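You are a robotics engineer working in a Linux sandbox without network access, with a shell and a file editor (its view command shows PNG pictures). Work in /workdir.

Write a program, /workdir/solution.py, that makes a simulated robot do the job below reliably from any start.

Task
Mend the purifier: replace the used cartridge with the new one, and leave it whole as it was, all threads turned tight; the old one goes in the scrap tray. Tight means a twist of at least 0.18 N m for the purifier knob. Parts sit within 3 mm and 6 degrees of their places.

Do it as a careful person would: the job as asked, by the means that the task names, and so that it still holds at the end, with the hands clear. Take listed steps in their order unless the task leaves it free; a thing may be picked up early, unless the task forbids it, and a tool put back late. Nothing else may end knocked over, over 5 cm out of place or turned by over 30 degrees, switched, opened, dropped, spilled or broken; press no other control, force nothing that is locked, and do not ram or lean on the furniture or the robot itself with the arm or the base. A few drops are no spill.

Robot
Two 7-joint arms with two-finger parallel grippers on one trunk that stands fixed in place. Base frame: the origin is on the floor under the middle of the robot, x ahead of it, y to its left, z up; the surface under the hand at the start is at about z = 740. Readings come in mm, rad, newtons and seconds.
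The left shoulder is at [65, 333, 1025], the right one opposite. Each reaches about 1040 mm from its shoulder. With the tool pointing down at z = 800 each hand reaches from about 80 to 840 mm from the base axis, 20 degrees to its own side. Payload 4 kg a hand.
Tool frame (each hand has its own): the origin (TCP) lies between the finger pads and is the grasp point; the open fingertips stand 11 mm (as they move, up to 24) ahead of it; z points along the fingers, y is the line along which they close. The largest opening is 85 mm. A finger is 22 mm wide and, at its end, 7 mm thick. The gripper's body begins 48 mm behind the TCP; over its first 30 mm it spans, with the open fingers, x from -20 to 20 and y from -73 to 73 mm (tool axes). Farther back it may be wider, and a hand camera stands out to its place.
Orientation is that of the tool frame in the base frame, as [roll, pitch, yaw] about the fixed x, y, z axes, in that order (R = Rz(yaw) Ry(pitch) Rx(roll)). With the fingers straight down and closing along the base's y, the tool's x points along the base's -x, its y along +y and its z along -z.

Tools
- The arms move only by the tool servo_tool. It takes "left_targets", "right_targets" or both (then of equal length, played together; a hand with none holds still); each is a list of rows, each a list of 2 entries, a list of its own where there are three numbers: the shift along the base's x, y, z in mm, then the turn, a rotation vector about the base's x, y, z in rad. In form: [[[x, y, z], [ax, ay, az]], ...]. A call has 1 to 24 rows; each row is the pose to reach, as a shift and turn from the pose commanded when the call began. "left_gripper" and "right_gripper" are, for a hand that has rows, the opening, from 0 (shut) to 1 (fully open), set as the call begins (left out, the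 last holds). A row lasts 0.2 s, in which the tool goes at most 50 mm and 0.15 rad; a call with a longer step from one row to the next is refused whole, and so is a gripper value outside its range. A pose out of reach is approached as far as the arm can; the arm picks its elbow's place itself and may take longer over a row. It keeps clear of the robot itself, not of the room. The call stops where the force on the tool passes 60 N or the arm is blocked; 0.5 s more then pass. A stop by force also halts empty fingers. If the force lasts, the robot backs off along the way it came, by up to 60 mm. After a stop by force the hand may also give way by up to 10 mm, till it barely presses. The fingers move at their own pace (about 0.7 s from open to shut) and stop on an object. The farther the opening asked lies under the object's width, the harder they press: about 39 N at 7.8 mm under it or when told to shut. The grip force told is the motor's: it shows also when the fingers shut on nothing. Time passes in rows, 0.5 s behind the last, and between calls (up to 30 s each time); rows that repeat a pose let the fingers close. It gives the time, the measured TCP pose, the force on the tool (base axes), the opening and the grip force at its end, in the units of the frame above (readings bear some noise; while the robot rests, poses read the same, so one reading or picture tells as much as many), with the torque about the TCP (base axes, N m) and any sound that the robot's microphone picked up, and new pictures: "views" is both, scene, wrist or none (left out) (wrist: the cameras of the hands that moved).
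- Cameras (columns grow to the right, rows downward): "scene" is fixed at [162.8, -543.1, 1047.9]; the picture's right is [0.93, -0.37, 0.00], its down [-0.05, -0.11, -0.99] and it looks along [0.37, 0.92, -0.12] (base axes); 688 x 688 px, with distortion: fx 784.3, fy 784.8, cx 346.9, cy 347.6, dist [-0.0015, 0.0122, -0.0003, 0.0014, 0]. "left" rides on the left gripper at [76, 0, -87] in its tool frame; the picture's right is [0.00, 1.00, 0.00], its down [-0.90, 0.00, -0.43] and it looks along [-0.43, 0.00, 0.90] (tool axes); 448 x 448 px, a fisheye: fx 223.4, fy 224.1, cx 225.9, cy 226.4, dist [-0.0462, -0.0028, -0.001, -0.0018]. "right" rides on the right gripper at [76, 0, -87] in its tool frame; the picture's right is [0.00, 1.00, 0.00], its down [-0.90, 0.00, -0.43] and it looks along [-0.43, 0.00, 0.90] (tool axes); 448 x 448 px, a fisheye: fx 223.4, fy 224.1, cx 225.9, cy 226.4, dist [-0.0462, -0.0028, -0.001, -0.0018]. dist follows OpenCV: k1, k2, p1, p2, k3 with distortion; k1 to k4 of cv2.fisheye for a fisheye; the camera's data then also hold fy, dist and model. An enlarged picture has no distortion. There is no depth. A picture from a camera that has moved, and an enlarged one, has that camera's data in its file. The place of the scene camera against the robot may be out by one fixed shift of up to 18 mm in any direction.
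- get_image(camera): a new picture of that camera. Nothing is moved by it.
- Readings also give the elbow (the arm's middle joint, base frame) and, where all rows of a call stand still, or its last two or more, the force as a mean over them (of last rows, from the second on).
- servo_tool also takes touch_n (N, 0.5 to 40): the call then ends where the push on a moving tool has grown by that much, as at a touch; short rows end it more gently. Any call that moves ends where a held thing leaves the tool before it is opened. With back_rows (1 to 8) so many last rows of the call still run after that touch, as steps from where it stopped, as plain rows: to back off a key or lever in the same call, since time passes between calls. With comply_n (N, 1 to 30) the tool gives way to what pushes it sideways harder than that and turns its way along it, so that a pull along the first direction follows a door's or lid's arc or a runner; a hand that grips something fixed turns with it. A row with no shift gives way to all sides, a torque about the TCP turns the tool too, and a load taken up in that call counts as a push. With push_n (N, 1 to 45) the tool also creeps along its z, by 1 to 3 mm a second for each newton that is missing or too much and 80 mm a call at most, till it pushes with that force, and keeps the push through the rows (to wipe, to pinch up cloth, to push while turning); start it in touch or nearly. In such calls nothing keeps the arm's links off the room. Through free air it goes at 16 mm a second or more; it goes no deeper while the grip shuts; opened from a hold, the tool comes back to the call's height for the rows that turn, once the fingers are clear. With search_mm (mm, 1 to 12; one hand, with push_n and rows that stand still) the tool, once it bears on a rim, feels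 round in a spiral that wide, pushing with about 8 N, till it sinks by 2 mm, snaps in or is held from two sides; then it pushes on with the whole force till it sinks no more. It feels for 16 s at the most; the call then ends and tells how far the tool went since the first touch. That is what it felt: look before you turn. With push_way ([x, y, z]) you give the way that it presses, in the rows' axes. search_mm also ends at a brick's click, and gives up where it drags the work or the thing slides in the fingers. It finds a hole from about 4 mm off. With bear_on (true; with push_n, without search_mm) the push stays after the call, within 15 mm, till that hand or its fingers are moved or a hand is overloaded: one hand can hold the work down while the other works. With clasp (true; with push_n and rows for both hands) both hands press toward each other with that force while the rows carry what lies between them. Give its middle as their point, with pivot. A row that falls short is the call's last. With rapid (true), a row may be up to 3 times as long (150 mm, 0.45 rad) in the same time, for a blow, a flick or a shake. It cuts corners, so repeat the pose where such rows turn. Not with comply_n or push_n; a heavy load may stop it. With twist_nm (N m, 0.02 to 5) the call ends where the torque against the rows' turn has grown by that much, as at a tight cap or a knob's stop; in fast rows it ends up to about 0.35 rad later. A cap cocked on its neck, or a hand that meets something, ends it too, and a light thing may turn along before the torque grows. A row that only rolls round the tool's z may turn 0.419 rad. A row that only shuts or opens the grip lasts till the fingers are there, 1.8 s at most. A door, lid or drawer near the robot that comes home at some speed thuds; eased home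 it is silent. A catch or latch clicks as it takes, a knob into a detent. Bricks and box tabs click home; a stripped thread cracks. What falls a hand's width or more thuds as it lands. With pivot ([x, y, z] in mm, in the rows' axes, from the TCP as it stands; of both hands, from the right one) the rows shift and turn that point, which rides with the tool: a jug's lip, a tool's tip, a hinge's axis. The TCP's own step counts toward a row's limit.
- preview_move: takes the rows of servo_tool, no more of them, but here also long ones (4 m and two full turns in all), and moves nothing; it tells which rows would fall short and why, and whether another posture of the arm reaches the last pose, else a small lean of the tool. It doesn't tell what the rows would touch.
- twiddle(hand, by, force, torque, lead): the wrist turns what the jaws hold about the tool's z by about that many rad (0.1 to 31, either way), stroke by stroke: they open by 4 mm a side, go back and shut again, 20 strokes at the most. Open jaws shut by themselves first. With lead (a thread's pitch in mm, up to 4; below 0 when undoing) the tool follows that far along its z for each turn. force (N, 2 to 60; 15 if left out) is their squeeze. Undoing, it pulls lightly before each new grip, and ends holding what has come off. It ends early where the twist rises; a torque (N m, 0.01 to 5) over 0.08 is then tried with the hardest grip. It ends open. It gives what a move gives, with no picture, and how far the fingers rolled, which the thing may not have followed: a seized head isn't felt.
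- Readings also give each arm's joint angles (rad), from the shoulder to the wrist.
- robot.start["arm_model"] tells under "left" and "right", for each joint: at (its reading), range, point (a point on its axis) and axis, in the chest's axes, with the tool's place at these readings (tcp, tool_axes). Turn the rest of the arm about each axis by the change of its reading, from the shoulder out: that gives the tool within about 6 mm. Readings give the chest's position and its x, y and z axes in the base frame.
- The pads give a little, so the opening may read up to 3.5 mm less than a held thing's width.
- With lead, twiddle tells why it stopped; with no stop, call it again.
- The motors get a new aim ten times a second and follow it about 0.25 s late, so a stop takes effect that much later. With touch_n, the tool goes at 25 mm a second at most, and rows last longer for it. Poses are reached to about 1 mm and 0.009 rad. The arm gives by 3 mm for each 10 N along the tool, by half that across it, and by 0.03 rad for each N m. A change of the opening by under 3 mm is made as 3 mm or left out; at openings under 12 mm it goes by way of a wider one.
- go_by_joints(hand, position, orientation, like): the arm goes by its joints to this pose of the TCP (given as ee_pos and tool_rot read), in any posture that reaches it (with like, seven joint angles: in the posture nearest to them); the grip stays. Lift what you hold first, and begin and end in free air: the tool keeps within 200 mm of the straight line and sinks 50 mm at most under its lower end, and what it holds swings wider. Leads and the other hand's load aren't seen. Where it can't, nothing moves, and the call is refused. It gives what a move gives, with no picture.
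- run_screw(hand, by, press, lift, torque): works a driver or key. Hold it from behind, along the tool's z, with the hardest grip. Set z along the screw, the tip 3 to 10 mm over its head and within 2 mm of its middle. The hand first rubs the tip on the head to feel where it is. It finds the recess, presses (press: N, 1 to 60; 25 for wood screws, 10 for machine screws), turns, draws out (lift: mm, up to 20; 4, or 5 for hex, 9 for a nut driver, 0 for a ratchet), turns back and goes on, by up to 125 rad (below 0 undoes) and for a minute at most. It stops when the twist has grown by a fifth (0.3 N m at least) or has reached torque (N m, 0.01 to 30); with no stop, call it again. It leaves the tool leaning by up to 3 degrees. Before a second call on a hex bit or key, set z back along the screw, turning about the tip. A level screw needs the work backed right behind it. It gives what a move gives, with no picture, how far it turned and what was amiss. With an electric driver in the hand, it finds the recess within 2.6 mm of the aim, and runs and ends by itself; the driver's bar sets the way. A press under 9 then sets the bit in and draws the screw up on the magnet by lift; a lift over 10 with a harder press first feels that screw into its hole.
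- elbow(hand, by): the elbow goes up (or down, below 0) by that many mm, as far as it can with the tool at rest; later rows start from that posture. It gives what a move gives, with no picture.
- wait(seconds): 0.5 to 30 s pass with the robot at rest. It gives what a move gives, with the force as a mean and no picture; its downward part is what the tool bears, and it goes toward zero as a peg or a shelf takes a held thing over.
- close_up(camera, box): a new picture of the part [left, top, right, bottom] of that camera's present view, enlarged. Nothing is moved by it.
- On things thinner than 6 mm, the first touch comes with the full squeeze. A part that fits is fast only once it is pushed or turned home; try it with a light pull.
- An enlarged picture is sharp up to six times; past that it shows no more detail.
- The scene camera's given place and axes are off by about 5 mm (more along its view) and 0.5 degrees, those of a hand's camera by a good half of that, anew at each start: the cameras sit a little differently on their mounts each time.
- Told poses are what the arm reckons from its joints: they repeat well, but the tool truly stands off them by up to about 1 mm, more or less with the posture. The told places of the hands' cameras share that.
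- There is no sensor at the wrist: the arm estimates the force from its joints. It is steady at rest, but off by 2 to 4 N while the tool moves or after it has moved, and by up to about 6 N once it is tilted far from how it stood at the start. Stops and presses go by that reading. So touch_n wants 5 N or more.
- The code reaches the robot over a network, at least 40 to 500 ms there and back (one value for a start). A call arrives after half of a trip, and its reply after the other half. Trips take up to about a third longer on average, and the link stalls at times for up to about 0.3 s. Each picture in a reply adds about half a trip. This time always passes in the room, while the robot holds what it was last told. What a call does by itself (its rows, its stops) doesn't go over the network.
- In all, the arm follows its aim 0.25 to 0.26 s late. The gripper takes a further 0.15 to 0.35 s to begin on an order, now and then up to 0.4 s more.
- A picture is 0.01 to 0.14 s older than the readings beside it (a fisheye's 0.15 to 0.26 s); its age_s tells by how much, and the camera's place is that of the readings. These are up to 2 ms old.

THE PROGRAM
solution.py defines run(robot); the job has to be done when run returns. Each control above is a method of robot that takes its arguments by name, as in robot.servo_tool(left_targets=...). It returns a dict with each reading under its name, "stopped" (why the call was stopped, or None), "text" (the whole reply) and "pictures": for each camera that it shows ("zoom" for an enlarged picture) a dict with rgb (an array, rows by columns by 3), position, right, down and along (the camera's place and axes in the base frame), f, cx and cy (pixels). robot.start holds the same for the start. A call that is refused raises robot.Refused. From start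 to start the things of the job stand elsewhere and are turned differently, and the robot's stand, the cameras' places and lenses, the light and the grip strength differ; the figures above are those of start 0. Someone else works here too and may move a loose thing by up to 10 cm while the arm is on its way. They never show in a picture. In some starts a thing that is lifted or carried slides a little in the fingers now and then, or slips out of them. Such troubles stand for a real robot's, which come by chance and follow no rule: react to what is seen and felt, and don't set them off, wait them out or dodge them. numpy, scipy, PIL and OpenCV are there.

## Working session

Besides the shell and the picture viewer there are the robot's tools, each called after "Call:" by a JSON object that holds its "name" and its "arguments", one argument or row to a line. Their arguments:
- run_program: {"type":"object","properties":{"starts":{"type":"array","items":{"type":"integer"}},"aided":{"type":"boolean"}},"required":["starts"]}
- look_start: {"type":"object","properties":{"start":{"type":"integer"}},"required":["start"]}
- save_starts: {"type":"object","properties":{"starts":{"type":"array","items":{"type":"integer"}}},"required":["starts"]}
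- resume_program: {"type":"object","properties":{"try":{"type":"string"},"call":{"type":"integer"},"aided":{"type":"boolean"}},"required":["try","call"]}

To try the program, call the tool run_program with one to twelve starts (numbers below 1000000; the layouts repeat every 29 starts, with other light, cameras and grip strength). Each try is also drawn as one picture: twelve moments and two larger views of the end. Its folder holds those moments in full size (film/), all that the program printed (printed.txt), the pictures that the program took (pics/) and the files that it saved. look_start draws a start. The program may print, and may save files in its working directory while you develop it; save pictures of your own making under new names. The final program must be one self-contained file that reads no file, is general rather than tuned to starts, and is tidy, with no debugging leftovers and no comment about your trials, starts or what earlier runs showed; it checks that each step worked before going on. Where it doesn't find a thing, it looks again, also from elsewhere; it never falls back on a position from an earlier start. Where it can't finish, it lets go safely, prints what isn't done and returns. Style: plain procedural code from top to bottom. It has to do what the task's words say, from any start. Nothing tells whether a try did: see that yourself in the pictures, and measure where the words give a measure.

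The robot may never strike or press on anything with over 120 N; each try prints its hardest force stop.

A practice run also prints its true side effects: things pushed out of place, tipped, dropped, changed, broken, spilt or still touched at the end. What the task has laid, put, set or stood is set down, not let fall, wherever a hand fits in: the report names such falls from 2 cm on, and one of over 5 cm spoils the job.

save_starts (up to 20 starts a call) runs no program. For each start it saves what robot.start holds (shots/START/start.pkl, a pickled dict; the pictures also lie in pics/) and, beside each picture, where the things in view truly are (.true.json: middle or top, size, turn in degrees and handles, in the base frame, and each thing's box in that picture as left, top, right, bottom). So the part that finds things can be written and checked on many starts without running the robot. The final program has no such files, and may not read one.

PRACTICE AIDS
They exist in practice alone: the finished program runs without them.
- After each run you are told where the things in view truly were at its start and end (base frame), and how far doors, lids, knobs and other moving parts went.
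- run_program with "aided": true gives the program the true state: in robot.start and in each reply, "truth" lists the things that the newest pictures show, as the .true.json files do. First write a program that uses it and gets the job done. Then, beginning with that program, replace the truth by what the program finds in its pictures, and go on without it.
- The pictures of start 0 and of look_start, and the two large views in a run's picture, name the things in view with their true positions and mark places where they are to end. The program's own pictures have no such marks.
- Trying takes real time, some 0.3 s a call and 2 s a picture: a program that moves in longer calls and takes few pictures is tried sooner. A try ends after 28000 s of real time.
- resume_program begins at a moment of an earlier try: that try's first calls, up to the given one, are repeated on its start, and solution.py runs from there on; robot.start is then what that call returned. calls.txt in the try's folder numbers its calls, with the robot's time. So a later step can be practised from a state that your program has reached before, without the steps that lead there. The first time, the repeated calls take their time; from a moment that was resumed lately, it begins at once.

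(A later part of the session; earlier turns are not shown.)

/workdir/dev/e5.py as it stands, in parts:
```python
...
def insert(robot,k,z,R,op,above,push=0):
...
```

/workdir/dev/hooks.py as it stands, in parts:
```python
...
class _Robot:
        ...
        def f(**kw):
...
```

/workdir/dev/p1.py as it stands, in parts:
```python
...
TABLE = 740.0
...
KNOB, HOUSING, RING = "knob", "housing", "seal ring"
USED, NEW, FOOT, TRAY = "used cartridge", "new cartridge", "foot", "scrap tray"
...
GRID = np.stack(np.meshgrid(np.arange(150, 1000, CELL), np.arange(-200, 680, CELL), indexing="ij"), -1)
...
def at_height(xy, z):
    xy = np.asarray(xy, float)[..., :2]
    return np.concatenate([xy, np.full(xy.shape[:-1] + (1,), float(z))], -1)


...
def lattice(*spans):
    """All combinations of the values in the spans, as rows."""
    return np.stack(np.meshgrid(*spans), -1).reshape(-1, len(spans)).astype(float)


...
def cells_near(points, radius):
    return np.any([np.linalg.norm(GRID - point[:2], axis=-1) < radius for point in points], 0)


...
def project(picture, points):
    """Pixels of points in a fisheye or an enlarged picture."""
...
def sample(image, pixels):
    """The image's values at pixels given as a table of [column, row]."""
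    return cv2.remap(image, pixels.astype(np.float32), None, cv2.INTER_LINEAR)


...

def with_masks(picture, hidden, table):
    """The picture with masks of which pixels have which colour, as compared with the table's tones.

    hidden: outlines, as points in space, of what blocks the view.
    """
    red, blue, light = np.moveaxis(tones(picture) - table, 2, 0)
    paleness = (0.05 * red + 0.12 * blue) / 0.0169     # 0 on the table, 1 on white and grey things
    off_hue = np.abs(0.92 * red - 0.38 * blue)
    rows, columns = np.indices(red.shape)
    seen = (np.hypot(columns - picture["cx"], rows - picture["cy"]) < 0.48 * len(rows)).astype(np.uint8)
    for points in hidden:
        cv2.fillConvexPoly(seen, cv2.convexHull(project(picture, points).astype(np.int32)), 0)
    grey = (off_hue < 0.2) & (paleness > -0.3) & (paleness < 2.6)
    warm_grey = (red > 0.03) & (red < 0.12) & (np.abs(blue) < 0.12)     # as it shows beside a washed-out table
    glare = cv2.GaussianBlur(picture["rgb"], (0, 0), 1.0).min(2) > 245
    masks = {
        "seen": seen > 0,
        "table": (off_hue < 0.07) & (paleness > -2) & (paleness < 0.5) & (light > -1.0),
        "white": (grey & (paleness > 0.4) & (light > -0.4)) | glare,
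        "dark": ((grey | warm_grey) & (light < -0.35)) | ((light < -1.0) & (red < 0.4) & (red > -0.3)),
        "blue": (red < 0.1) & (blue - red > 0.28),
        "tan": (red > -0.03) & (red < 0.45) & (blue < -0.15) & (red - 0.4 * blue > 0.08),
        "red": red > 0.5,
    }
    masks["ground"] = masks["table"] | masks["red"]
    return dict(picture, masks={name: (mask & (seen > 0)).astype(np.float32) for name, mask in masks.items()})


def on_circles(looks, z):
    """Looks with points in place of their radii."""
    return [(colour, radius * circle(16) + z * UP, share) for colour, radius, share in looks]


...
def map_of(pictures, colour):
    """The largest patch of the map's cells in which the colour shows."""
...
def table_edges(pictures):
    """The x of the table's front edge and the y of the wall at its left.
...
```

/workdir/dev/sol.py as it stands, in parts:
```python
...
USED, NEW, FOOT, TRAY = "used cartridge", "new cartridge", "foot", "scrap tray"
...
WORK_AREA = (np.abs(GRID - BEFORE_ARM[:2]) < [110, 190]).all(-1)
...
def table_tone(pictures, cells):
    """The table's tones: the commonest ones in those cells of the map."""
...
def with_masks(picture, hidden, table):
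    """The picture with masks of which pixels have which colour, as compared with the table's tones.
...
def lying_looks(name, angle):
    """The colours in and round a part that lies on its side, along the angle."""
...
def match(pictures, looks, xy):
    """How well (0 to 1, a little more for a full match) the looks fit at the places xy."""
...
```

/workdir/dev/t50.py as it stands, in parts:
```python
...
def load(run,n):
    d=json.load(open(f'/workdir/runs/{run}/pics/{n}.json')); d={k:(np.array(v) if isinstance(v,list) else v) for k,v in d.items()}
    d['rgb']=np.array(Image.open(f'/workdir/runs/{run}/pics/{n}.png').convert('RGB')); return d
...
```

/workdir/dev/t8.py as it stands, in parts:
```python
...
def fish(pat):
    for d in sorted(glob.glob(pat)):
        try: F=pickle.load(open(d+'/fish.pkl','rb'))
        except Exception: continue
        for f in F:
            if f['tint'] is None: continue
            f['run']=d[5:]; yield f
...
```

Call:
{"name": "run_program", "arguments": {
  "starts": [1038,1039,1045,1032,1048,1046],
  "aided": true
}}

```text
start 1038: the program ran to its end; ended at 879 s after 486 calls; force stops 0; side effects: none; picture: runs/063_start1038/film.png
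truly, at the start (base frame, mm): purifier foot middle [380.0, 131.0, 808.0], turned -141.0 degrees; new cartridge middle [530.0, 332.0, 780.0], turned -96.0 degrees; purifier housing middle [377.0, 149.0, 813.0], turned -141.0 degrees; purifier knob middle [377.0, 149.0, 876.0], turned -141.0 degrees; scrap tray top [516.0, 445.0, 744.0], turned -79.0 degrees; scrap tray middle [516.0, 445.0, 755.0], turned -79.0 degrees; water basin middle [397.0, -65.0, 760.0], turned -90.0 degrees; noodle strainer middle [569.0, -65.0, 761.0], turned -90.0 degrees; battery middle [507.0, -160.0, 765.0], turned -90.0 degrees; water pump middle [347.0, -195.0, 766.0], turned -90.0 degrees; battery cover middle [442.0, -195.0, 755.0], turned -90.0 degrees; battery middle [507.0, -230.0, 765.0], turned -90.0 degrees; dipping cup middle [582.0, -168.0, 762.0], turned -90.0 degrees
truly, at the end (base frame, mm): 
new cartridge laid (array([237., 483., 788.]), 90, -52.0) front 201.0 wall 541.0 recovered 164 (array([541., 178., 820.]), 180, -164.0)
new cartridge laid (array([223., 385., 793.]), 91, -101.0) Setback the new cartridge won't stand up
new cartridge laid (array([223., 385., 793.]), 91, -101.0) front 201.0 wall 541.0 recovered 238 None
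no arm contact

start 1039: the program ran to its end; ended at 300 s after 157 calls; force stops 0; side effects: none; picture: runs/063_start1039/film.png
truly, at the start (base frame, mm): purifier foot middle [388.0, 61.0, 808.0], turned -114.0 degrees; new cartridge middle [496.0, 250.0, 780.0], turned -101.0 degrees; purifier housing middle [377.0, 74.0, 813.0], turned -114.0 degrees; purifier knob middle [377.0, 74.0, 876.0], turned -114.0 degrees; scrap tray top [472.0, 392.0, 744.0], turned -177.0 degrees; water basin middle [397.0, -115.0, 760.0], turned -90.0 degrees; battery middle [507.0, -210.0, 765.0], turned -90.0 degrees; water pump middle [347.0, -245.0, 766.0], turned -90.0 degrees; noodle strainer middle [569.0, -115.0, 761.0], turned -90.0 degrees; battery cover middle [442.0, -245.0, 755.0], turned -90.0 degrees; battery middle [507.0, -280.0, 765.0], turned -90.0 degrees; dipping cup middle [582.0, -218.0, 762.0], turned -90.0 degrees; scrap tray middle [472.0, 392.0, 755.0], turned -177.0 degrees; pump spout middle [578.0, -286.0, 753.0], turned 80.0 degrees
truly, at the end (base frame, mm): purifier foot middle [388.0, 61.0, 808.0], turned -114.0 degrees; new cartridge middle [422.0, 193.0, 780.0], turned -70.0 degrees; purifier housing middle [377.0, 74.0, 813.0], turned -114.0 degrees; purifier knob middle [377.0, 74.0, 876.0], turned -114.0 degrees; scrap tray top [472.0, 392.0, 744.0], turned -177.0 degrees; scrap tray middle [472.0, 392.0, 755.0], turned -177.0 degrees; water basin middle [397.0, -115.0, 760.0], turned -90.0 degrees; battery cover middle [442.0, -245.0, 755.0], turned -90.0 degrees; water pump middle [347.0, -245.0, 766.0], turned -90.0 degrees; battery middle [507.0, -280.0, 765.0], turned -90.0 degrees; battery middle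 [507.0, -210.0, 765.0], turned -90.0 degrees; noodle strainer middle [569.0, -115.0, 761.0], turned -90.0 degrees; leaflet middle [747.0, 200.0, 873.0], turned -95.0 degrees; pump spout middle [578.0, -286.0, 753.0], turned 80.0 degrees; dipping cup middle [582.0, -218.0, 762.0], turned -90.0 degrees
no spot
new cartridge laid (array([248., 262., 785.]), 90, -97.0) front 201.0 wall 487.0 recovered 106 (array([422., 193., 820.]), 180, -70.0)
no arm contact

start 1045: the program ran to its end; ended at 846 s after 521 calls; force stops 0; side effects: none; picture: runs/063_start1045/film.png
truly, at the start (base frame, mm): purifier foot middle [433.0, 45.0, 808.0], turned -78.0 degrees; new cartridge middle [564.0, 280.0, 780.0], turned -88.0 degrees; purifier housing middle [416.0, 50.0, 813.0], turned -78.0 degrees; purifier knob middle [416.0, 50.0, 876.0], turned -78.0 degrees; scrap tray top [517.0, 376.0, 744.0], turned 30.0 degrees; water basin middle [397.0, -115.0, 760.0], turned -90.0 degrees; battery middle [507.0, -210.0, 765.0], turned -90.0 degrees; noodle strainer middle [569.0, -115.0, 761.0], turned -90.0 degrees; scrap tray middle [517.0, 376.0, 755.0], turned 30.0 degrees; battery cover middle [442.0, -245.0, 755.0], turned -90.0 degrees; dipping cup middle [582.0, -218.0, 762.0], turned -90.0 degrees; battery middle [507.0, -280.0, 765.0], turned -90.0 degrees; water pump middle [347.0, -245.0, 766.0], turned -90.0 degrees; pump spout middle [578.0, -287.0, 753.0], turned 80.0 degrees; leaflet middle [715.0, 193.0, 873.0], turned -89.0 degrees
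truly, at the end (base frame, mm): purifier foot middle [433.0, 45.0, 808.0], turned -78.0 degrees; new cartridge middle [280.0, 90.0, 780.0], turned -176.0 degrees; purifier housing middle [416.0, 50.0, 813.0], turned -78.0 degrees; purifier knob middle [416.0, 50.0, 876.0], turned -78.0 degrees; scrap tray top [517.0, 376.0, 744.0], turned 30.0 degrees; water basin middle [397.0, -115.0, 760.0], turned -90.0 degrees; scrap tray middle [517.0, 376.0, 755.0], turned 30.0 degrees; battery cover middle [442.0, -245.0, 755.0], turned -90.0 degrees; water pump middle [347.0, -245.0, 766.0], turned -90.0 degrees; battery middle [507.0, -280.0, 765.0], turned -90.0 degrees; leaflet middle [715.0, 193.0, 873.0], turned -89.0 degrees; battery middle [507.0, -210.0, 765.0], turned -90.0 degrees; noodle strainer middle [569.0, -115.0, 761.0], turned -90.0 degrees; pump spout middle [578.0, -287.0, 753.0], turned 80.0 degrees; dipping cup middle [582.0, -218.0, 762.0], turned -90.0 degrees
new cartridge laid (array([235., 426., 788.]), 90, -45.0) Setback the hand met something on its way (stopped in row 9 (left hand): the arm was blocked (upper arm on something outside); the commanded pose is now the measured one)
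new cartridge laid (array([235., 426., 788.]), 90, -45.0) front 201.0 wall 484.0 recovered 206 (array([450., 224., 820.]), 180, -26.0)
new cartridge laid (array([257., 316., 788.]), 90, -97.0) Setback the new cartridge slipped out of the fingers
new cartridge laid (array([257., 316., 788.]), 90, -97.0) front 201.0 wall 484.0 recovered 229 (array([280.,  90., 820.]), 0, -176.0)
["N', 'hardest press of base, trunk or arm so far: 70 N', 'stops so far: 1', 'stopped in row 9 (left hand): the arm was blocked (upper arm on something outside)']", "N', 'hardest press of base, trunk or arm so far: 70 N', 'stops so far: 2', 'stopped in row 9 (left hand): the arm was blocked (upper arm on something outside)']"]

start 1032: the program ran to its end; ended at 314 s after 164 calls; force stops 0; side effects: none; picture: runs/063_start1032/film.png
truly, at the start (base frame, mm): purifier foot middle [508.0, 91.0, 808.0], turned -136.0 degrees; new cartridge middle [750.0, 226.0, 780.0], turned -110.0 degrees; purifier housing middle [503.0, 108.0, 813.0], turned -136.0 degrees; purifier knob middle [503.0, 108.0, 876.0], turned -136.0 degrees; scrap tray top [702.0, 383.0, 744.0], turned 86.0 degrees; water basin middle [547.0, -115.0, 760.0], turned -90.0 degrees; water pump middle [497.0, -245.0, 766.0], turned -90.0 degrees; battery cover middle [592.0, -245.0, 755.0], turned -90.0 degrees; battery middle [657.0, -210.0, 765.0], turned -90.0 degrees; noodle strainer middle [719.0, -115.0, 761.0], turned -90.0 degrees; battery middle [657.0, -280.0, 765.0], turned -90.0 degrees; dipping cup middle [732.0, -218.0, 762.0], turned -90.0 degrees
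truly, at the end (base frame, mm): purifier foot middle [508.0, 91.0, 808.0], turned -136.0 degrees; new cartridge middle [488.0, 241.0, 780.0], turned 125.0 degrees; purifier housing middle [503.0, 108.0, 813.0], turned -136.0 degrees; purifier knob middle [503.0, 108.0, 876.0], turned -136.0 degrees; scrap tray top [702.0, 383.0, 744.0], turned 86.0 degrees; scrap tray middle [702.0, 383.0, 755.0], turned 86.0 degrees; water pump middle [497.0, -245.0, 766.0], turned -90.0 degrees; battery cover middle [592.0, -245.0, 755.0], turned -90.0 degrees; water basin middle [547.0, -115.0, 760.0], turned -90.0 degrees
lay the hand didn't reach its pose
new cartridge laid (array([750., 226., 820.]), 0, -110.0) front 351.0 wall 490.0 recovered 11 (array([ 412.,   79., 1070.]), 9, -84.0)
new cartridge laid (array([373., 238., 792.]), 90, 36.0) front 351.0 wall 490.0 recovered 94 (array([488., 241., 820.]), 180, 125.0)
no arm contact

start 1048: the program ran to its end; ended at 794 s after 503 calls; force stops 0; side effects: none; picture: runs/063_start1048/film.png
truly, at the start (base frame, mm): purifier foot middle [695.0, 92.0, 808.0], turned -95.0 degrees; new cartridge middle [696.0, 339.0, 780.0], turned -86.0 degrees; purifier housing middle [680.0, 101.0, 813.0], turned -95.0 degrees; purifier knob middle [680.0, 101.0, 876.0], turned -95.0 degrees; scrap tray top [545.0, 388.0, 744.0], turned -12.0 degrees; water pump middle [497.0, -195.0, 766.0], turned -90.0 degrees; water basin middle [547.0, -65.0, 760.0], turned -90.0 degrees; battery cover middle [592.0, -195.0, 755.0], turned -90.0 degrees; battery middle [657.0, -160.0, 765.0], turned -90.0 degrees; battery middle [657.0, -230.0, 765.0], turned -90.0 degrees; scrap tray middle [545.0, 388.0, 755.0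], turned -12.0 degrees; noodle strainer middle [719.0, -65.0, 761.0], turned -90.0 degrees; dipping cup middle [732.0, -168.0, 762.0], turned -90.0 degrees
truly, at the end (base frame, mm): purifier foot middle [695.0, 92.0, 808.0], turned -95.0 degrees; new cartridge middle [522.0, 88.0, 761.0], turned -118.0 degrees; purifier housing middle [680.0, 101.0, 813.0], turned -95.0 degrees; purifier knob middle [680.0, 101.0, 876.0], turned -95.0 degrees; scrap tray top [545.0, 388.0, 744.0], turned -12.0 degrees; scrap tray middle [545.0, 388.0, 755.0], turned -12.0 degrees; water pump middle [497.0, -195.0, 766.0], turned -90.0 degrees; battery cover middle [592.0, -195.0, 755.0], turned -90.0 degrees
no spot
new cartridge laid (array([394., 229., 793.]), 90, -127.0) Setback the new cartridge doesn't show anywhere within reach
new cartridge laid (array([394., 229., 793.]), 90, -127.0) Setback the new cartridge doesn't show anywhere within reach
new cartridge laid (array([394., 229., 793.]), 90, -127.0) Setback the new cartridge doesn't show anywhere within reach
new cartridge laid (array([394., 229., 793.]), 90, -127.0) Setback the new cartridge doesn't show anywhere within reach
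new cartridge laid (array([394., 229., 793.]), 90, -127.0) Setback the new cartridge doesn't show anywhere within reach
no arm contact

start 1046: the program ran to its end; ended at 258 s after 161 calls; force stops 0; side effects: none; picture: runs/063_start1046/film.png
truly, at the start (base frame, mm): purifier foot middle [449.0, 67.0, 808.0], turned -139.0 degrees; new cartridge middle [599.0, 251.0, 780.0], turned -100.0 degrees; purifier housing middle [446.0, 84.0, 813.0], turned -139.0 degrees; purifier knob middle [445.0, 84.0, 876.0], turned -139.0 degrees; scrap tray top [440.0, 375.0, 744.0], turned -18.0 degrees; water basin middle [397.0, -115.0, 760.0], turned -90.0 degrees; battery middle [507.0, -210.0, 765.0], turned -90.0 degrees; noodle strainer middle [569.0, -115.0, 761.0], turned -90.0 degrees; battery cover middle [442.0, -245.0, 755.0], turned -90.0 degrees; scrap tray middle [440.0, 375.0, 755.0], turned -18.0 degrees; dipping cup middle [582.0, -218.0, 762.0], turned -90.0 degrees; battery middle [507.0, -280.0, 765.0], turned -90.0 degrees; water pump middle [347.0, -245.0, 766.0], turned -90.0 degrees; pump spout middle [578.0, -287.0, 753.0], turned 80.0 degrees
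truly, at the end (base frame, mm): 
no spot
new cartridge laid (array([236., 290., 788.]), 90, -150.0) front 204.0 wall 490.0 recovered 108 None
no arm contact
```

```bash
cd /workdir; F='s/.name.: .new cartridge., //; s/.size.: \[[0-9., ]*\], //; s/, .foot_top_z.*//'; echo 1048; grep -E "LAID|LYING|SHIFT|STANCE|raised|match 1" runs/063_start1048/log.txt | sed "$F" | sed -n '8,48p' | cut -c1-200; echo 1045; n=$(grep -n -m1 "was blocked" runs/063_start1045/log.txt | cut -d: -f1); sed -n "$((n-14)),$((n+6))p" runs/063_start1045/log.txt | sed "$F; s/ F .* j / j /" | cut -c1-230
```

```text
1048
 70  104.7   match 1 not table white 562 -> [665.07 102.32] 0.79
 71  104.7 locate raised Setback the new cartridge doesn't show where it was
 71  104.7 LYING new cartridge [393.57 230.01 762.  ] -39 1.02 {'centre': [394.0, 229.0, 762.0], 'yaw': -127.0, 'tilt': 90
 71  104.7 STANCE new cartridge [393.57 230.01 875.  ] [-0.3  0. ]
 73  109.0 LYING new cartridge [394.53 228.25 762.  ] -39 1.03 {'centre': [394.0, 229.0, 762.0], 'yaw': -127.0, 'tilt': 90
 90  157.4 SHIFTED new cartridge [413.62 212.89 770.    -0.68   0.  ] [543.59  76.42 770.    -0.49   0.  ]
 99  167.3 STANCE new cartridge [665.07 102.32 842.  ] [-0.97  0.  ]
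101  171.6   match 1 not table white 559 -> [664.34 102.23] 0.79
104  173.4   match 1 not table white 556 -> [664.74 103.41] 0.75
107  175.2   match 1 not table white 558 -> [665.04 102.09] 0.73
108  175.2 locate raised Setback the new cartridge doesn't show where it was
108  175.2 LYING new cartridge [828.13  92.96 762.  ] 75 0.78 {'centre': [522.0, 88.0, 761.0], 'yaw': -118.0, 'tilt': 90
108  175.2 choose_stance raised Setback the new cartridge is out of reach
108  175.2 choose_stance raised Setback the new cartridge is out of reach
108  175.2 choose_stance raised Setback the new cartridge is out of reach
108  175.2 LYING new cartridge [388.43 -51.61 762.  ] 82 0.99 {'centre': [522.0, 88.0, 761.0], 'yaw': -118.0, 'tilt': 90
108  175.2 STANCE new cartridge [388.43 -51.61 875.  ] [-2.27  0.  ]
110  181.6 LYING new cartridge [383.07 -77.24 762.  ] -74 0.98 {'centre': [522.0, 88.0, 761.0], 'yaw': -118.0, 'tilt': 90
110  181.6 LYING new cartridge [836.3  449.82 762.  ] 78 0.99 {'centre': [522.0, 88.0, 761.0], 'yaw': -118.0, 'tilt': 90
110  181.6 choose_stance raised Setback the new cartridge is out of reach
110  181.6 choose_stance raised Setback the new cartridge is out of reach
110  181.6 STANCE new cartridge [705.78 369.89 875.  ] [0.06 0.  ]
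114  191.8 LYING new cartridge [833.75 445.65 762.  ] -81 0.99 {'centre': [522.0, 88.0, 761.0], 'yaw': -118.0, 'tilt': 90
140  233.3 STANCE new cartridge [665.04 102.09 842.  ] [-0.37  0.  ]
142  236.0   match 1 not table white 556 -> [665.43 103.65] 0.78
145  237.8   match 1 not table white 561 -> [664.29 103.2 ] 0.84
148  239.7   match 1 not table white 561 -> [665.   105.15] 0.80
149  239.7 locate raised Setback the new cartridge doesn't show where it was
149  239.7 LYING new cartridge [408.66 -33.42 762.  ] -83 0.95 {'centre': [522.0, 88.0, 761.0], 'yaw': -118.0, 'tilt': 90
149  239.7 STANCE new cartridge [408.66 -33.42 875.  ] [0.28 0.  ]
151  243.8 LYING new cartridge [393.4  -32.28 762.  ] -59 0.99 {'centre': [522.0, 88.0, 761.0], 'yaw': -118.0, 'tilt': 90
168  273.9 STANCE new cartridge [665.   105.15 842.  ] [-0.36  0.  ]
170  276.7   match 1 not table white 555 -> [665.82 104.65] 0.80
173  278.5   match 1 not table white 560 -> [665.87 104.42] 0.80
176  280.4   match 1 not table white 560 -> [665.58 104.9 ] 0.80
177  280.4 locate raised Setback the new cartridge doesn't show where it was
177  280.4 LYING new cartridge [409.02 -43.68 762.  ] 75 0.96 {'centre': [522.0, 88.0, 761.0], 'yaw': -118.0, 'tilt': 90
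177  280.4 STANCE new cartridge [409.02 -43.68 875.  ] [0.27 0.  ]
179  284.7 LYING new cartridge [391.34 -33.57 762.  ] -60 0.98 {'centre': [522.0, 88.0, 761.0], 'yaw': -118.0, 'tilt': 90
179  284.7 LYING new cartridge [397.41 -18.13 762.  ] -73 0.96 {'centre': [522.0, 88.0, 761.0], 'yaw': -118.0, 'tilt': 90
179  284.7 STANCE new cartridge [397.41 -18.13 875.  ] [0.39 0.  ]
1045
 53   91.3     servo 5  [399.6, 300.6, 969.3] [3.138, 0.897, -0.16] j [0.23, 0.819, 0.229, 1.262, -0.044, 1.967, 0.168] el [360.9, 264.9, 1311.2] 
 54   93.0     servo 1 {'left_gripper': 0.0} [399.5, 300.1, 969.3] [3.138, 0.897, -0.159] j [0.23, 0.82, 0.229, 1.26, -0.044, 1.969, 0.168] el [361.8, 265.1, 1311.0] 
 55   95.9     servo 10  [400.0, 300.2, 947.7] [3.14, 0.45, 0.706] j [0.183, 0.476, 0.459, 1.721, -0.394, 1.429, -0.29] el [252.9, 300.0, 1397.1] 
 56   98.0     servo 7  [400.2, 300.1, 933.0] [-3.137, 0.153, 1.285] j [0.436, 0.281, 0.602, 1.99, -0.347, 1.019, -0.932] el [171.1, 285.2, 1427.8] 
 57   99.7     servo 4  [399.9, 300.0, 924.4] [3.141, 0.002, 1.565] j [0.634, 0.265, 0.677, 2.042, -0.213, 0.902, -1.407] el [155.8, 268.1, 1430.0] 
 58  101.7     servo 6  [322.2, 308.7, 924.9] [3.138, -0.536, 1.574] j [1.239, 0.332, 0.812, 2.183, 0.297, 0.979, -2.199] el [113.0, 199.2, 1420.8] 
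 59  103.2     servo 4  [276.4, 314.5, 925.4] [3.135, -0.847, 1.572] j [1.435, 0.524, 0.787, 2.227, 0.34, 1.089, -2.433] el [96.3, 119.0, 1386.9] 
 60  104.9     servo 5  [275.4, 313.8, 773.4] [-3.135, -0.85, 1.564] j [1.29, 0.974, 0.602, 2.26, 0.152, 0.653, -2.471] el [162.9, -4.3, 1257.9] 
 61  110.4     servo 24  [275.7, 358.7, 773.8] [-3.135, -0.848, 1.564] j [1.23, 0.997, 0.656, 2.365, 0.201, 0.494, -2.436] el [184.9, -3.1, 1250.0] 
 62  115.9     servo 24  [275.8, 403.9, 773.7] [3.136, -0.85, 1.583] j [1.154, 1.042, 0.726, 2.456, 0.25, 0.318, -2.398] el [214.1, -1.1, 1232.8] 
 63  117.2     servo 3  [276.0, 405.9, 774.3] [3.137, -0.859, 1.574] j [1.161, 1.052, 0.731, 2.461, 0.253, 0.309, -2.398] el [212.8, -4.0, 1229.1] 
 64  119.8     servo 9  [275.3, 406.4, 925.0] [-3.135, -0.848, 1.564] j [1.389, 0.51, 1.038, 2.417, 0.483, 0.838, -2.302] el [105.9, 125.1, 1390.0] 
 65  119.8 LAID 275.9188427701171 384.0 -0.15756549530719854
 66  121.8     servo 1 {'left_gripper': 1.0} [276.0, 405.9, 924.9] [-3.135, -0.854, 1.563] j [1.389, 0.515, 1.037, 2.416, 0.482, 0.838, -2.304] el [106.8, 123.0, 1388.0] 
 67  125.3     servo 9  [275.0, 371.7, 924.5] [-3.138, -0.031, 1.562] j [1.269, -0.234, 1.251, 2.368, 0.332, 0.88, -1.806] el [42.0, 420.0, 1436.0] ['the left upper arm leant on something, up to 71 N', 'hardest press of base, trun
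 67  125.3 go raised Setback the hand met something on its way (stopped in row 9 (left hand): the arm was blocked (upper arm on something outside); the commanded pose is now the measured one)
 67  125.3 survey raised Setback the hand met something on its way (stopped in row 9 (left hand): the arm was blocked (upper arm on something outside); the commanded pose is now the measured one)
 68  126.2     servo 1 {'left_gripper': 1.0} [275.1, 371.7, 924.5] [-3.138, -0.031, 1.562] j [1.269, -0.234, 1.25, 2.37, 0.332, 0.878, -1.806] el [41.9, 421.1, 1435.1] ['hardest press of base, trunk or arm so far: 70 N', 'stops so
 69  127.5     elbow 0 {'by': 80} [275.2, 371.9, 924.5] [-3.138, -0.031, 1.564] j [1.117, -0.161, 1.166, 2.368, 0.239, 0.853, -1.679] el [41.1, 388.9, 1441.3] ['left hand out of reach, approached as far as the arm can: row 1', 'ha
 70  128.7     servo 2  [275.2, 368.9, 924.5] [-3.14, -0.005, 1.564] j [1.126, -0.171, 1.19, 2.367, 0.218, 0.853, -1.649] el [40.0, 393.0, 1439.9] ['hardest press of base, trunk or arm so far: 70 N', 'stops so far: 1']
 71  129.7     elbow 0 {'by': 80} [275.2, 368.9, 924.5] [-3.138, -0.005, 1.564] j [1.126, -0.169, 1.19, 2.367, 0.218, 0.853, -1.649] el [40.0, 393.0, 1439.9] ['left hand out of reach, approached as far as the arm can: row 1', 'har
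```

```bash
cd /workdir; cat > dev/t63.py <<'EOF'
import sys,pickle,numpy as np,cv2
sys.path.insert(0,'dev')
from sol import *
def show(p):
    m=p['masks']; o=np.zeros(m['seen'].shape+(3,),np.uint8); o[m['seen']>0]=(90,0,90)
    for k,c in dict(table=(0,140,0),white=(255,255,255),dark=(70,70,70),blue=(0,0,255),tan=(220,180,0),red=(255,0,0)).items(): o[m[k]>0]=c
    o[(m['table']>0)&(m['white']>0)]=(150,255,150)
    return o
F=pickle.load(open(f'runs/{sys.argv[1]}/fish.pkl','rb')); lo,hi=map(int,sys.argv[2:4])
S=[f['shot'] for f in F if lo<=f['n']<=hi]; print([f['n'] for f in F if lo<=f['n']<=hi])
t=table_tone([p for p,_ in S],WORK_AREA); Q=[with_masks(*s,t) for s in S]; print(t)
im=np.vstack([np.hstack([q['rgb'][:270] for q in Q]),np.hstack([show(q)[:270] for q in Q])])
cv2.imwrite('dev/a.png',im[...,::-1])
if len(sys.argv)>4:
    x,y,a=map(float,sys.argv[4:7]); name=sys.argv[7] if len(sys.argv)>7 else NEW
    for q in [Q]+[[q] for q in Q]: print([(l[0],'%.2f'%match(q,[l],np.array([[x,y]]))[0]) for l in lying_looks(name,np.radians(a))])
EOF
python3 dev/t63.py 063_start1048 91 99 522 88 -28
```

```text
[93, 95, 97, 99]
[-0.01483712 -0.2092034   5.24135   ]
[('white', '0.70'), ('not ground', '0.28'), ('ground', '1.05'), ('ground', '1.03')]
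[('white', '0.13'), ('not ground', '0.00'), ('ground', '1.05'), ('ground', '1.00')]
[('white', '0.22'), ('not ground', '0.07'), ('ground', '0.92'), ('ground', '0.97')]
[('white', '0.95'), ('not ground', '0.41'), ('ground', '1.05'), ('ground', '1.05')]
[('white', '0.97'), ('not ground', '0.49'), ('ground', '1.05'), ('ground', '1.05')]
```

View /workdir/dev/a.png

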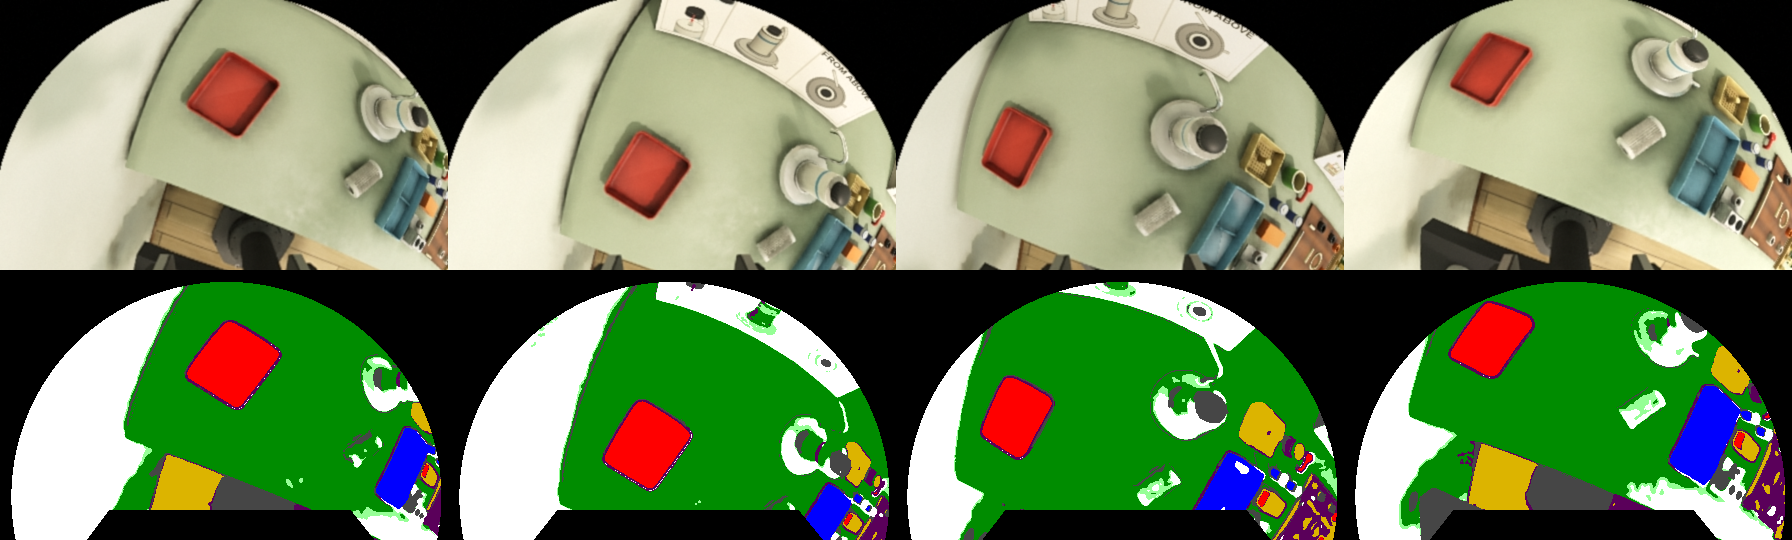

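```bash
cd /workdir; cat dev/t55.py; cat > dev/t64.py <<'EOF'
import sys,pickle,glob,numpy as np,cv2,importlib
sys.path.insert(0,'dev')
TN={'knob':'purifier knob','housing':'purifier housing','seal ring':'seal ring','used cartridge':'used cartridge','new cartridge':'new cartridge'}
def cases():
    out=[]
    for f in sorted(glob.glob('runs/*/fish.pkl')):
        try: F=pickle.load(open(f,'rb'))
        except Exception: continue
        groups=[];g=[]
        for e in F:
            if abs(e['tcp'][0][2]-1060)<3: g.append(e)
            else:
                if g: groups.append(g); g=[]
                groups.append([e])
        if g: groups.append(g)
        for g in groups:
            if len(g) not in (1,4,6): continue
            for n,tn in TN.items():
                ts=[e['truth'][tn] for e in g if tn in e['truth']]
                if ts and abs(ts[-1]['tilt']-90)<8 and ts[-1]['centre'][2]<775 and g[0]['held'] is None:
                    t=ts[-1]
                    if len(g)==1 and np.linalg.norm(g[0]['shot'][0]['position'][:2]-t['centre'][:2])>25: continue
                    out.append((f[5:-9],g[0]['n'],n,np.array(t['centre'][:2]),np.radians(t['yaw']+90),[e['shot'] for e in g],dict(g[0]['places'])))
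    return out
C=cases(); pickle.dump(C,open('/tmp/lying.pkl','wb')); print(len(C), sum(len(c[5])>1 for c in C))
EOF
python3 dev/t64.py
```

```text
import sys,pickle,glob,os; sys.path.insert(0,'dev')
import sol as new, sol058 as old
from sol import *
from multiprocessing import Pool
TN={KNOB: 'purifier knob', HOUSING: 'purifier housing', RING: 'seal ring', USED: 'used cartridge', NEW: 'new cartridge', FOOT: 'purifier foot', TRAY: 'scrap tray'}
V=dict(old=old,new=new)
def one(run):
    F=pickle.load(open(run+'/fish.pkl','rb'))
    if len(F)<6 or 'places' not in F[0] or abs(F[0]['tcp'][0][2]-1060)>3 or not F[5]['truth']: return None
    shots=[f['shot'] for f in F[:4]]
    tone=table_tone([p for p,_ in shots],WORK_AREA); pics=[with_masks(*s,tone) for s in shots]
    try: front,wall=table_edges(pics)
    except Setback: return None
    table=(GRID[...,0]>=front)&(GRID[...,1]<=wall); free=map_of(pics,'table')&table
    out=[]; i=0
    while i<len(F):
        f=F[i]
        if all(abs(g['tcp'][0][2]-1060)<3 for g in F[i:i+4]) and i+4<=len(F):
            shots=[g['shot'] for g in F[i:i+4]]; T={}
            for g in F[max(i-1,0):i+5]: T.update(g['truth'])
            for g in F[i:i+4]: T.update(g['truth'])
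            tone=table_tone([p for p,_ in shots],WORK_AREA); i+=4
            for vn,m in V.items():
                pics=[m.with_masks(*s,tone) for s in shots]
                for n in (USED,NEW,KNOB):
                    t=T.get(TN[n]); ok=t is not None and t['tilt']<5 and t['foot_top_z'][0]<750 and n!=f['held']
                    j=SimpleNamespace(places={n:np.array([0,0,t['foot_top_z'][1] if ok else TABLE+PARTS[n].height])},built=[])
                    c=np.array(t['centre'][:2]) if t else np.zeros(2)
                    if ok:
                        xy,s=best_match(pics,m.looks_of(j,n),cells_near([c],130)); out.append((run,f['n'],'survey '+n,None,vn,s,s,np.linalg.norm(xy-c)))
                    xy,s=best_match(pics,m.looks_of(j,n),table&ndimage.binary_closing(free,iterations=15)&~cells_near([c],70)); out.append((run,f['n'],'false '+n,None,vn,-s,-s,0))
            continue
        i+=1; p,o=f['shot']
        if run in('runs/040_start85',): continue
        for n,pl in f['places'].items():
            if np.linalg.norm(p['position'][:2]-pl[:2])>6 or n==f['held']: continue
            t=f['truth'].get(TN[n])
            if t is None or t['tilt']>5 or n not in (FOOT,TRAY) and t['foot_top_z'][0]>750: continue
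            c=np.array(t['centre'][:2]); top=None
            if n==FOOT:
                a=np.radians(t['yaw']+122); c=c+np.array([[np.cos(a),-np.sin(a)],[np.sin(a),np.cos(a)]])@[-9,15]
                on=[k for k in (USED,NEW,RING,HOUSING,KNOB) if TN[k] in f['truth'] and np.linalg.norm(f['truth'][TN[k]]['centre'][:2]-c)<5 and abs(f['truth'][TN[k]]['foot_top_z'][1]-TABLE-PARTS[k].seat)<9]
                top=on[-1] if on else None
                if top!=(f['built'][-1] if f['built'] else None): continue
            if np.linalg.norm(c-pl[:2])>20: continue
            for vn,m in V.items():
                j=SimpleNamespace(places=f['places'],built=f['built'])
                bare=free&~cells_of_things(j,10); d=np.linalg.norm(GRID-pl[:2],axis=-1)
                pic=[m.with_masks(p,o,table_tone([p],bare&(d<=np.sort(d[bare])[:2000].max())))]
                xy,s=best_match(pic,m.looks_of(j,n),cells_near([pl],40))
                out.append((run,f['n'],n,top,vn,s,match(pic,m.looks_of(j,n),c[None])[0],np.linalg.norm(xy-c)))
    return out
if __name__=='__main__':
    runs=sorted(os.path.dirname(p) for p in glob.glob(sys.argv[1]+'/fish.pkl'))
    cv2.setNumThreads(1)
    with Pool(2) as P: R=[x for r in P.map(one,runs,1) if r for x in r]
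    pickle.dump(R,open('dev/t55.pkl','wb'))
    np.set_printoptions(precision=2,suppress=True,linewidth=200)
    for key in sorted({(r[2],str(r[3])) for r in R}):
        for vn in V:
            a=np.array([r[5:8] for r in R if (r[2],str(r[3]))==key and r[4]==vn])
            print('%-24s'%' '.join(key).replace('None','') if vn=='old' else '',vn,len(a),np.sort(a[:,0])[:3],'%.2f'%a[:,0].mean(),'off',np.sort(a[:,2])[::-1][:2].round(),end='\n'*(vn=='new'))
364 146
```

```bash
cd /workdir; cat dev/p1.py dev/p2.py > dev/sol063.py; cat > dev/t65.py <<'EOF'
import sys,pickle,numpy as np,cv2
sys.path.insert(0,'dev')
import sol063 as S
from sol063 import *
src=open('dev/sol063.py').read(); src=src[src.index('def with_masks'):src.index('def on_circles')]
def variant(line):
    g=dict(vars(S)); exec(src.replace("    off_hue =",line+"\n    off_hue ="),g); return g['with_masks']
def med(k,lo): return variant(f"    paleness = paleness - cv2.medianBlur((np.clip(paleness, {lo}, 0) * -100).astype(np.uint8), {k}) / -100")
V=dict(old=with_masks,m61=med(61,-0.5),m81=med(81,-0.5),m81b=med(81,-0.8))
if __name__=='__main__':
    C=pickle.load(open('/tmp/lying.pkl','rb')); R=[]
    seen=set()
    for run,n,name,c,a,shots,places in C:
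        if len(shots)>1: t=table_tone([p for p,_ in shots],WORK_AREA)
        else: t=table_tone([shots[0][0]],cells_near([c],100)&~cells_near([c],55))
        row=[]
        for v in V.values():
            Q=[v(*s,t) for s in shots]
            row.append(max(match(Q,lying_looks(name,a+d),c+lattice([-4,-2,0,2,4],[-4,-2,0,2,4])).max() for d in (-.1,0,.1)))
        R.append((run,n,name,len(shots)>1,c,row))
    np.set_printoptions(precision=2,suppress=True,linewidth=200)
    for name in (KNOB,RING,USED,NEW,HOUSING):
        for sv in (True,False):
            a=np.array([r[5] for r in R if r[2]==name and r[3]==sv])
            if len(a): print(name,'survey' if sv else 'near',len(a),'mean',a.mean(0),'below .7',(a<.7).sum(0))
    for r in R:
        if min(r[5])<0.7: print(*r[:5],np.array(r[5]))
EOF
time python3 dev/t65.py
```

```text
knob survey 27 mean [0.85 0.86 0.86 0.86] below .7 [1 1 1 1]
knob near 84 mean [1.   1.01 1.01 1.01] below .7 [0 0 0 0]
seal ring survey 11 mean [0.96 0.96 0.96 0.96] below .7 [0 0 0 0]
seal ring near 38 mean [1.05 1.05 1.05 1.05] below .7 [0 0 0 0]
used cartridge survey 1 mean [1.02 1.02 1.02 1.02] below .7 [0 0 0 0]
used cartridge near 4 mean [1.05 1.05 1.05 1.05] below .7 [0 0 0 0]
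new cartridge survey 93 mean [0.96 1.03 1.03 1.03] below .7 [10  0  0  0]
new cartridge near 64 mean [0.96 0.97 0.97 0.97] below .7 [6 6 6 6]
housing survey 14 mean [0.93 0.94 0.94 0.94] below .7 [0 0 0 0]
housing near 28 mean [1.04 1.04 1.04 1.04] below .7 [0 0 0 0]
047_start211 23 new cartridge False [846. 335.] [0.59 0.59 0.59 0.59]
047_start211 81 new cartridge False [849. 337.] [0.02 0.13 0.12 0.12]
047_start211 110 new cartridge False [849. 337.] [0.04 0.12 0.13 0.13]
048_start211 23 new cartridge False [846. 335.] [0.47 0.47 0.47 0.47]
048_start211 52 new cartridge False [840. 334.] [0.02 0.21 0.18 0.18]
058_start230 575 knob True [510. 256.] [0.53 0.55 0.55 0.55]
062_start1038 222 new cartridge False [236. 388.] [0.32 0.32 0.32 0.32]
063_start1048 93 new cartridge True [522.  88.] [0.37 1.03 0.93 0.93]
063_start1048 134 new cartridge True [522.  88.] [0.55 1.01 0.96 0.96]
063_start1048 202 new cartridge True [522.  88.] [0.4  1.03 0.99 0.99]
063_start1048 231 new cartridge True [522.  88.] [0.5  1.03 0.98 0.98]
063_start1048 287 new cartridge True [522.  88.] [0.41 1.03 0.95 0.95]
063_start1048 315 new cartridge True [522.  88.] [0.45 1.   0.91 0.91]
063_start1048 368 new cartridge True [522.  88.] [0.4  1.03 0.95 0.95]
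063_start1048 400 new cartridge True [522.  88.] [0.51 1.02 0.95 0.95]
063_start1048 455 new cartridge True [522.  88.] [0.38 1.02 0.92 0.92]
063_start1048 482 new cartridge True [522.  88.] [0.53 1.03 0.98 0.98]
real	1m29.292s
user	1m21.655s
sys	0m3.665s
```

```bash
cd /workdir; python3 - <<'EOF'
s=open('dev/p1.py').read()
s=s.replace('''    off_hue = np.abs(0.92''','''    shade = (100 * np.clip(-paleness, 0, 0.5)).astype(np.uint8)
    paleness += cv2.medianBlur(shade, 61) / 100        # in the shade, the table and all on it are greener
    off_hue = np.abs(0.92''')
open('dev/p1.py','w').write(s)
EOF
cat dev/p1.py dev/p2.py > dev/sol.py; sed -i 's/sol058 as old/sol063 as old/' dev/t55.py; time python3 dev/t55.py 'runs/0[345]*'
cat > dev/t66.py <<'EOF'
import sys,pickle,glob; sys.path.insert(0,'dev')
import sol as new, sol063 as old
from sol import *
for f in sorted(glob.glob('runs/*/fish.pkl')):
    try: F=pickle.load(open(f,'rb'))
    except Exception: continue
    S=[e for e in F[:6] if abs(e['tcp'][0][2]-1060)<3]
    if len(S) not in (4,6) or S[0] is not F[0] or S[0].get('held'): continue
    S=[e['shot'] for e in S]; t=table_tone([p for p,_ in S],WORK_AREA); r=[]
    for m in (old,new):
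        Q=[m.with_masks(*s,t) for s in S]
        try: fr,w=table_edges(Q)
        except Setback: fr,w=0,0
        r.append((fr,w,map_of(Q,'table')&(GRID[...,0]>=fr)&(GRID[...,1]<=w)))
    d=(r[0][2]&~r[1][2]).sum()
    if r[0][:2]!=r[1][:2] or d>250: print(f[5:-9],r[0][:2],r[1][:2],r[0][2].sum(),'lost',d,'gained',(r[1][2]&~r[0][2]).sum())
EOF
python3 dev/t66.py
```

```text
false knob               old 178 [-1.04 -1.03 -1.03] -0.84 off [0. 0.] new 178 [-1.04 -1.03 -1.03] -0.89 off [0. 0.]
false new cartridge      old 178 [-0.9  -0.89 -0.86] -0.41 off [0. 0.] new 178 [-0.9  -0.89 -0.86] -0.43 off [0. 0.]
false used cartridge     old 178 [-0.97 -0.96 -0.92] -0.68 off [0. 0.] new 178 [-0.91 -0.9  -0.89] -0.67 off [0. 0.]
foot                     old 43 [1.05 1.05 1.05] 1.05 off [4. 4.] new 43 [1.05 1.05 1.05] 1.05 off [4. 4.]
foot housing             old 124 [1.04 1.04 1.05] 1.05 off [6. 4.] new 124 [1.04 1.04 1.05] 1.05 off [6. 4.]
foot knob                old 122 [1.03 1.03 1.03] 1.04 off [5. 5.] new 122 [1.03 1.03 1.03] 1.04 off [5. 5.]
foot new cartridge       old 75 [1.04 1.04 1.04] 1.05 off [2. 2.] new 75 [1.04 1.04 1.04] 1.05 off [2. 2.]
foot seal ring           old 112 [1.04 1.04 1.04] 1.05 off [3. 3.] new 112 [1.04 1.04 1.04] 1.05 off [3. 3.]
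foot used cartridge      old 46 [1.03 1.04 1.04] 1.05 off [3. 2.] new 46 [1.03 1.04 1.04] 1.05 off [3. 2.]
housing                  old 81 [1.03 1.04 1.05] 1.05 off [7. 5.] new 81 [1.03 1.04 1.05] 1.05 off [6. 5.]
knob                     old 103 [1.03 1.04 1.04] 1.05 off [5. 3.] new 103 [1.03 1.04 1.05] 1.05 off [5. 4.]
new cartridge            old 49 [1.04 1.04 1.04] 1.05 off [2. 2.] new 49 [1.04 1.04 1.04] 1.05 off [2. 2.]
scrap tray               old 191 [1.02 1.02 1.03] 1.05 off [4. 4.] new 191 [1.02 1.02 1.03] 1.05 off [4. 4.]
seal ring                old 88 [1.04 1.05 1.05] 1.05 off [3. 3.] new 88 [1.04 1.05 1.05] 1.05 off [3. 3.]
survey knob              old 99 [1.01 1.01 1.02] 1.04 off [10.  9.] new 99 [1. 1. 1.] 1.03 off [25. 22.]
survey new cartridge     old 116 [0.86 0.93 1.  ] 1.03 off [8. 8.] new 116 [0.93 0.97 0.99] 1.03 off [8. 8.]
survey used cartridge    old 101 [0.88 0.98 0.98] 1.02 off [32. 16.] new 101 [0.88 0.98 0.98] 1.02 off [32. 16.]
used cartridge           old 151 [1.05 1.05 1.05] 1.05 off [2. 2.] new 151 [1.05 1.05 1.05] 1.05 off [2. 2.]
040_start40 (np.float64(396.0), np.float64(610.0)) (np.float64(396.0), np.float64(610.0)) 34088 lost 465 gained 9
040_start43 (np.float64(396.0), np.float64(610.0)) (np.float64(396.0), np.float64(610.0)) 36352 lost 467 gained 9
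044_start109 (np.float64(354.0), np.float64(493.0)) (np.float64(354.0), np.float64(493.0)) 28678 lost 434 gained 0
057_start230 (np.float64(396.0), np.float64(601.0)) (np.float64(396.0), np.float64(601.0)) 36596 lost 676 gained 15
058_start230 (np.float64(396.0), np.float64(601.0)) (np.float64(396.0), np.float64(601.0)) 36530 lost 664 gained 12
059_start1025 (np.float64(351.0), np.float64(490.0)) (np.float64(351.0), np.float64(490.0)) 29081 lost 310 gained 0
real	3m5.477s
user	5m45.508s
sys	0m2.070s
```

```bash
cd /workdir; python3 - <<'EOF'
s=open('dev/p1.py').read()
add='''    shade = (100 * np.clip(-paleness, 0, 0.5)).astype(np.uint8)
    paleness += cv2.medianBlur(shade, 61) / 100        # in the shade, the table and all on it are greener
'''
s=s.replace(add,'')
s=s.replace('''    masks = {
        "seen"''',add+'''    masks = {
        "seen"''')
open('dev/p1.py','w').write(s)
EOF
cat dev/p1.py dev/p2.py > dev/sol.py; sed -n '/^def with_masks/,/^def on_circles/p' dev/p1.py; python3 dev/t55.py 'runs/0[45]*' | grep -E "survey|false"
cat > dev/t67.py <<'EOF'
import sys,pickle,glob; sys.path.insert(0,'dev')
import sol as new, sol063 as old
from sol import *
out=[]
for run in ('040_start40','044_start109','058_start230','059_start1025'):
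    S=[e['shot'] for e in pickle.load(open(f'runs/{run}/fish.pkl','rb'))[:4]]; t=table_tone([p for p,_ in S],WORK_AREA)
    a,b=(map_of([m.with_masks(*s,t) for s in S],'table') for m in (old,new))
    im=sample(S[1][0]['rgb'],project(S[1][0],at_height(GRID,TABLE))).copy(); im[~a]//=2; im[a&~b]=(255,0,255); out.append(im[::-1,::-1])
cv2.imwrite('dev/a.png',np.hstack(out)[...,::-1])
EOF
python3 dev/t67.py
```

```text
def with_masks(picture, hidden, table):
    """The picture with masks of which pixels have which colour, as compared with the table's tones.

    hidden: outlines, as points in space, of what blocks the view.
    """
    red, blue, light = np.moveaxis(tones(picture) - table, 2, 0)
    paleness = (0.05 * red + 0.12 * blue) / 0.0169     # 0 on the table, 1 on white and grey things
    off_hue = np.abs(0.92 * red - 0.38 * blue)
    rows, columns = np.indices(red.shape)
    seen = (np.hypot(columns - picture["cx"], rows - picture["cy"]) < 0.48 * len(rows)).astype(np.uint8)
    for points in hidden:
        cv2.fillConvexPoly(seen, cv2.convexHull(project(picture, points).astype(np.int32)), 0)
    grey = (off_hue < 0.2) & (paleness > -0.3) & (paleness < 2.6)
    warm_grey = (red > 0.03) & (red < 0.12) & (np.abs(blue) < 0.12)     # as it shows beside a washed-out table
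    glare = cv2.GaussianBlur(picture["rgb"], (0, 0), 1.0).min(2) > 245
    shade = (100 * np.clip(-paleness, 0, 0.5)).astype(np.uint8)
    paleness += cv2.medianBlur(shade, 61) / 100        # in the shade, the table and all on it are greener
    masks = {
        "seen": seen > 0,
        "table": (off_hue < 0.07) & (paleness > -2) & (paleness < 0.5) & (light > -1.0),
        "white": (grey & (paleness > 0.4) & (light > -0.4)) | glare,
        "dark": ((grey | warm_grey) & (light < -0.35)) | ((light < -1.0) & (red < 0.4) & (red > -0.3)),
        "blue": (red < 0.1) & (blue - red > 0.28),
        "tan": (red > -0.03) & (red < 0.45) & (blue < -0.15) & (red - 0.4 * blue > 0.08),
        "red": red > 0.5,
    }
    masks["ground"] = masks["table"] | masks["red"]
    return dict(picture, masks={name: (mask & (seen > 0)).astype(np.float32) for name, mask in masks.items()})


def on_circles(looks, z):
false knob               old 126 [-1.04 -1.03 -1.03] -0.78 off [0. 0.] new 126 [-1.04 -1.03 -1.03] -0.78 off [0. 0.]
false new cartridge      old 126 [-0.9  -0.86 -0.84] -0.42 off [0. 0.] new 126 [-0.9  -0.86 -0.84] -0.43 off [0. 0.]
false used cartridge     old 126 [-0.97 -0.96 -0.92] -0.71 off [0. 0.] new 126 [-0.91 -0.9  -0.89] -0.70 off [0. 0.]
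survey knob              old 70 [1.01 1.01 1.02] 1.03 off [10.  9.] new 70 [1.01 1.01 1.02] 1.03 off [10.  9.]
survey new cartridge     old 66 [0.86 0.93 1.  ] 1.03 off [8. 7.] new 66 [0.93 1.   1.01] 1.03 off [8. 8.]
survey used cartridge    old 66 [0.98 1.   1.  ] 1.02 off [32.  5.] new 66 [0.98 1.   1.  ] 1.02 off [32.  5.]
```

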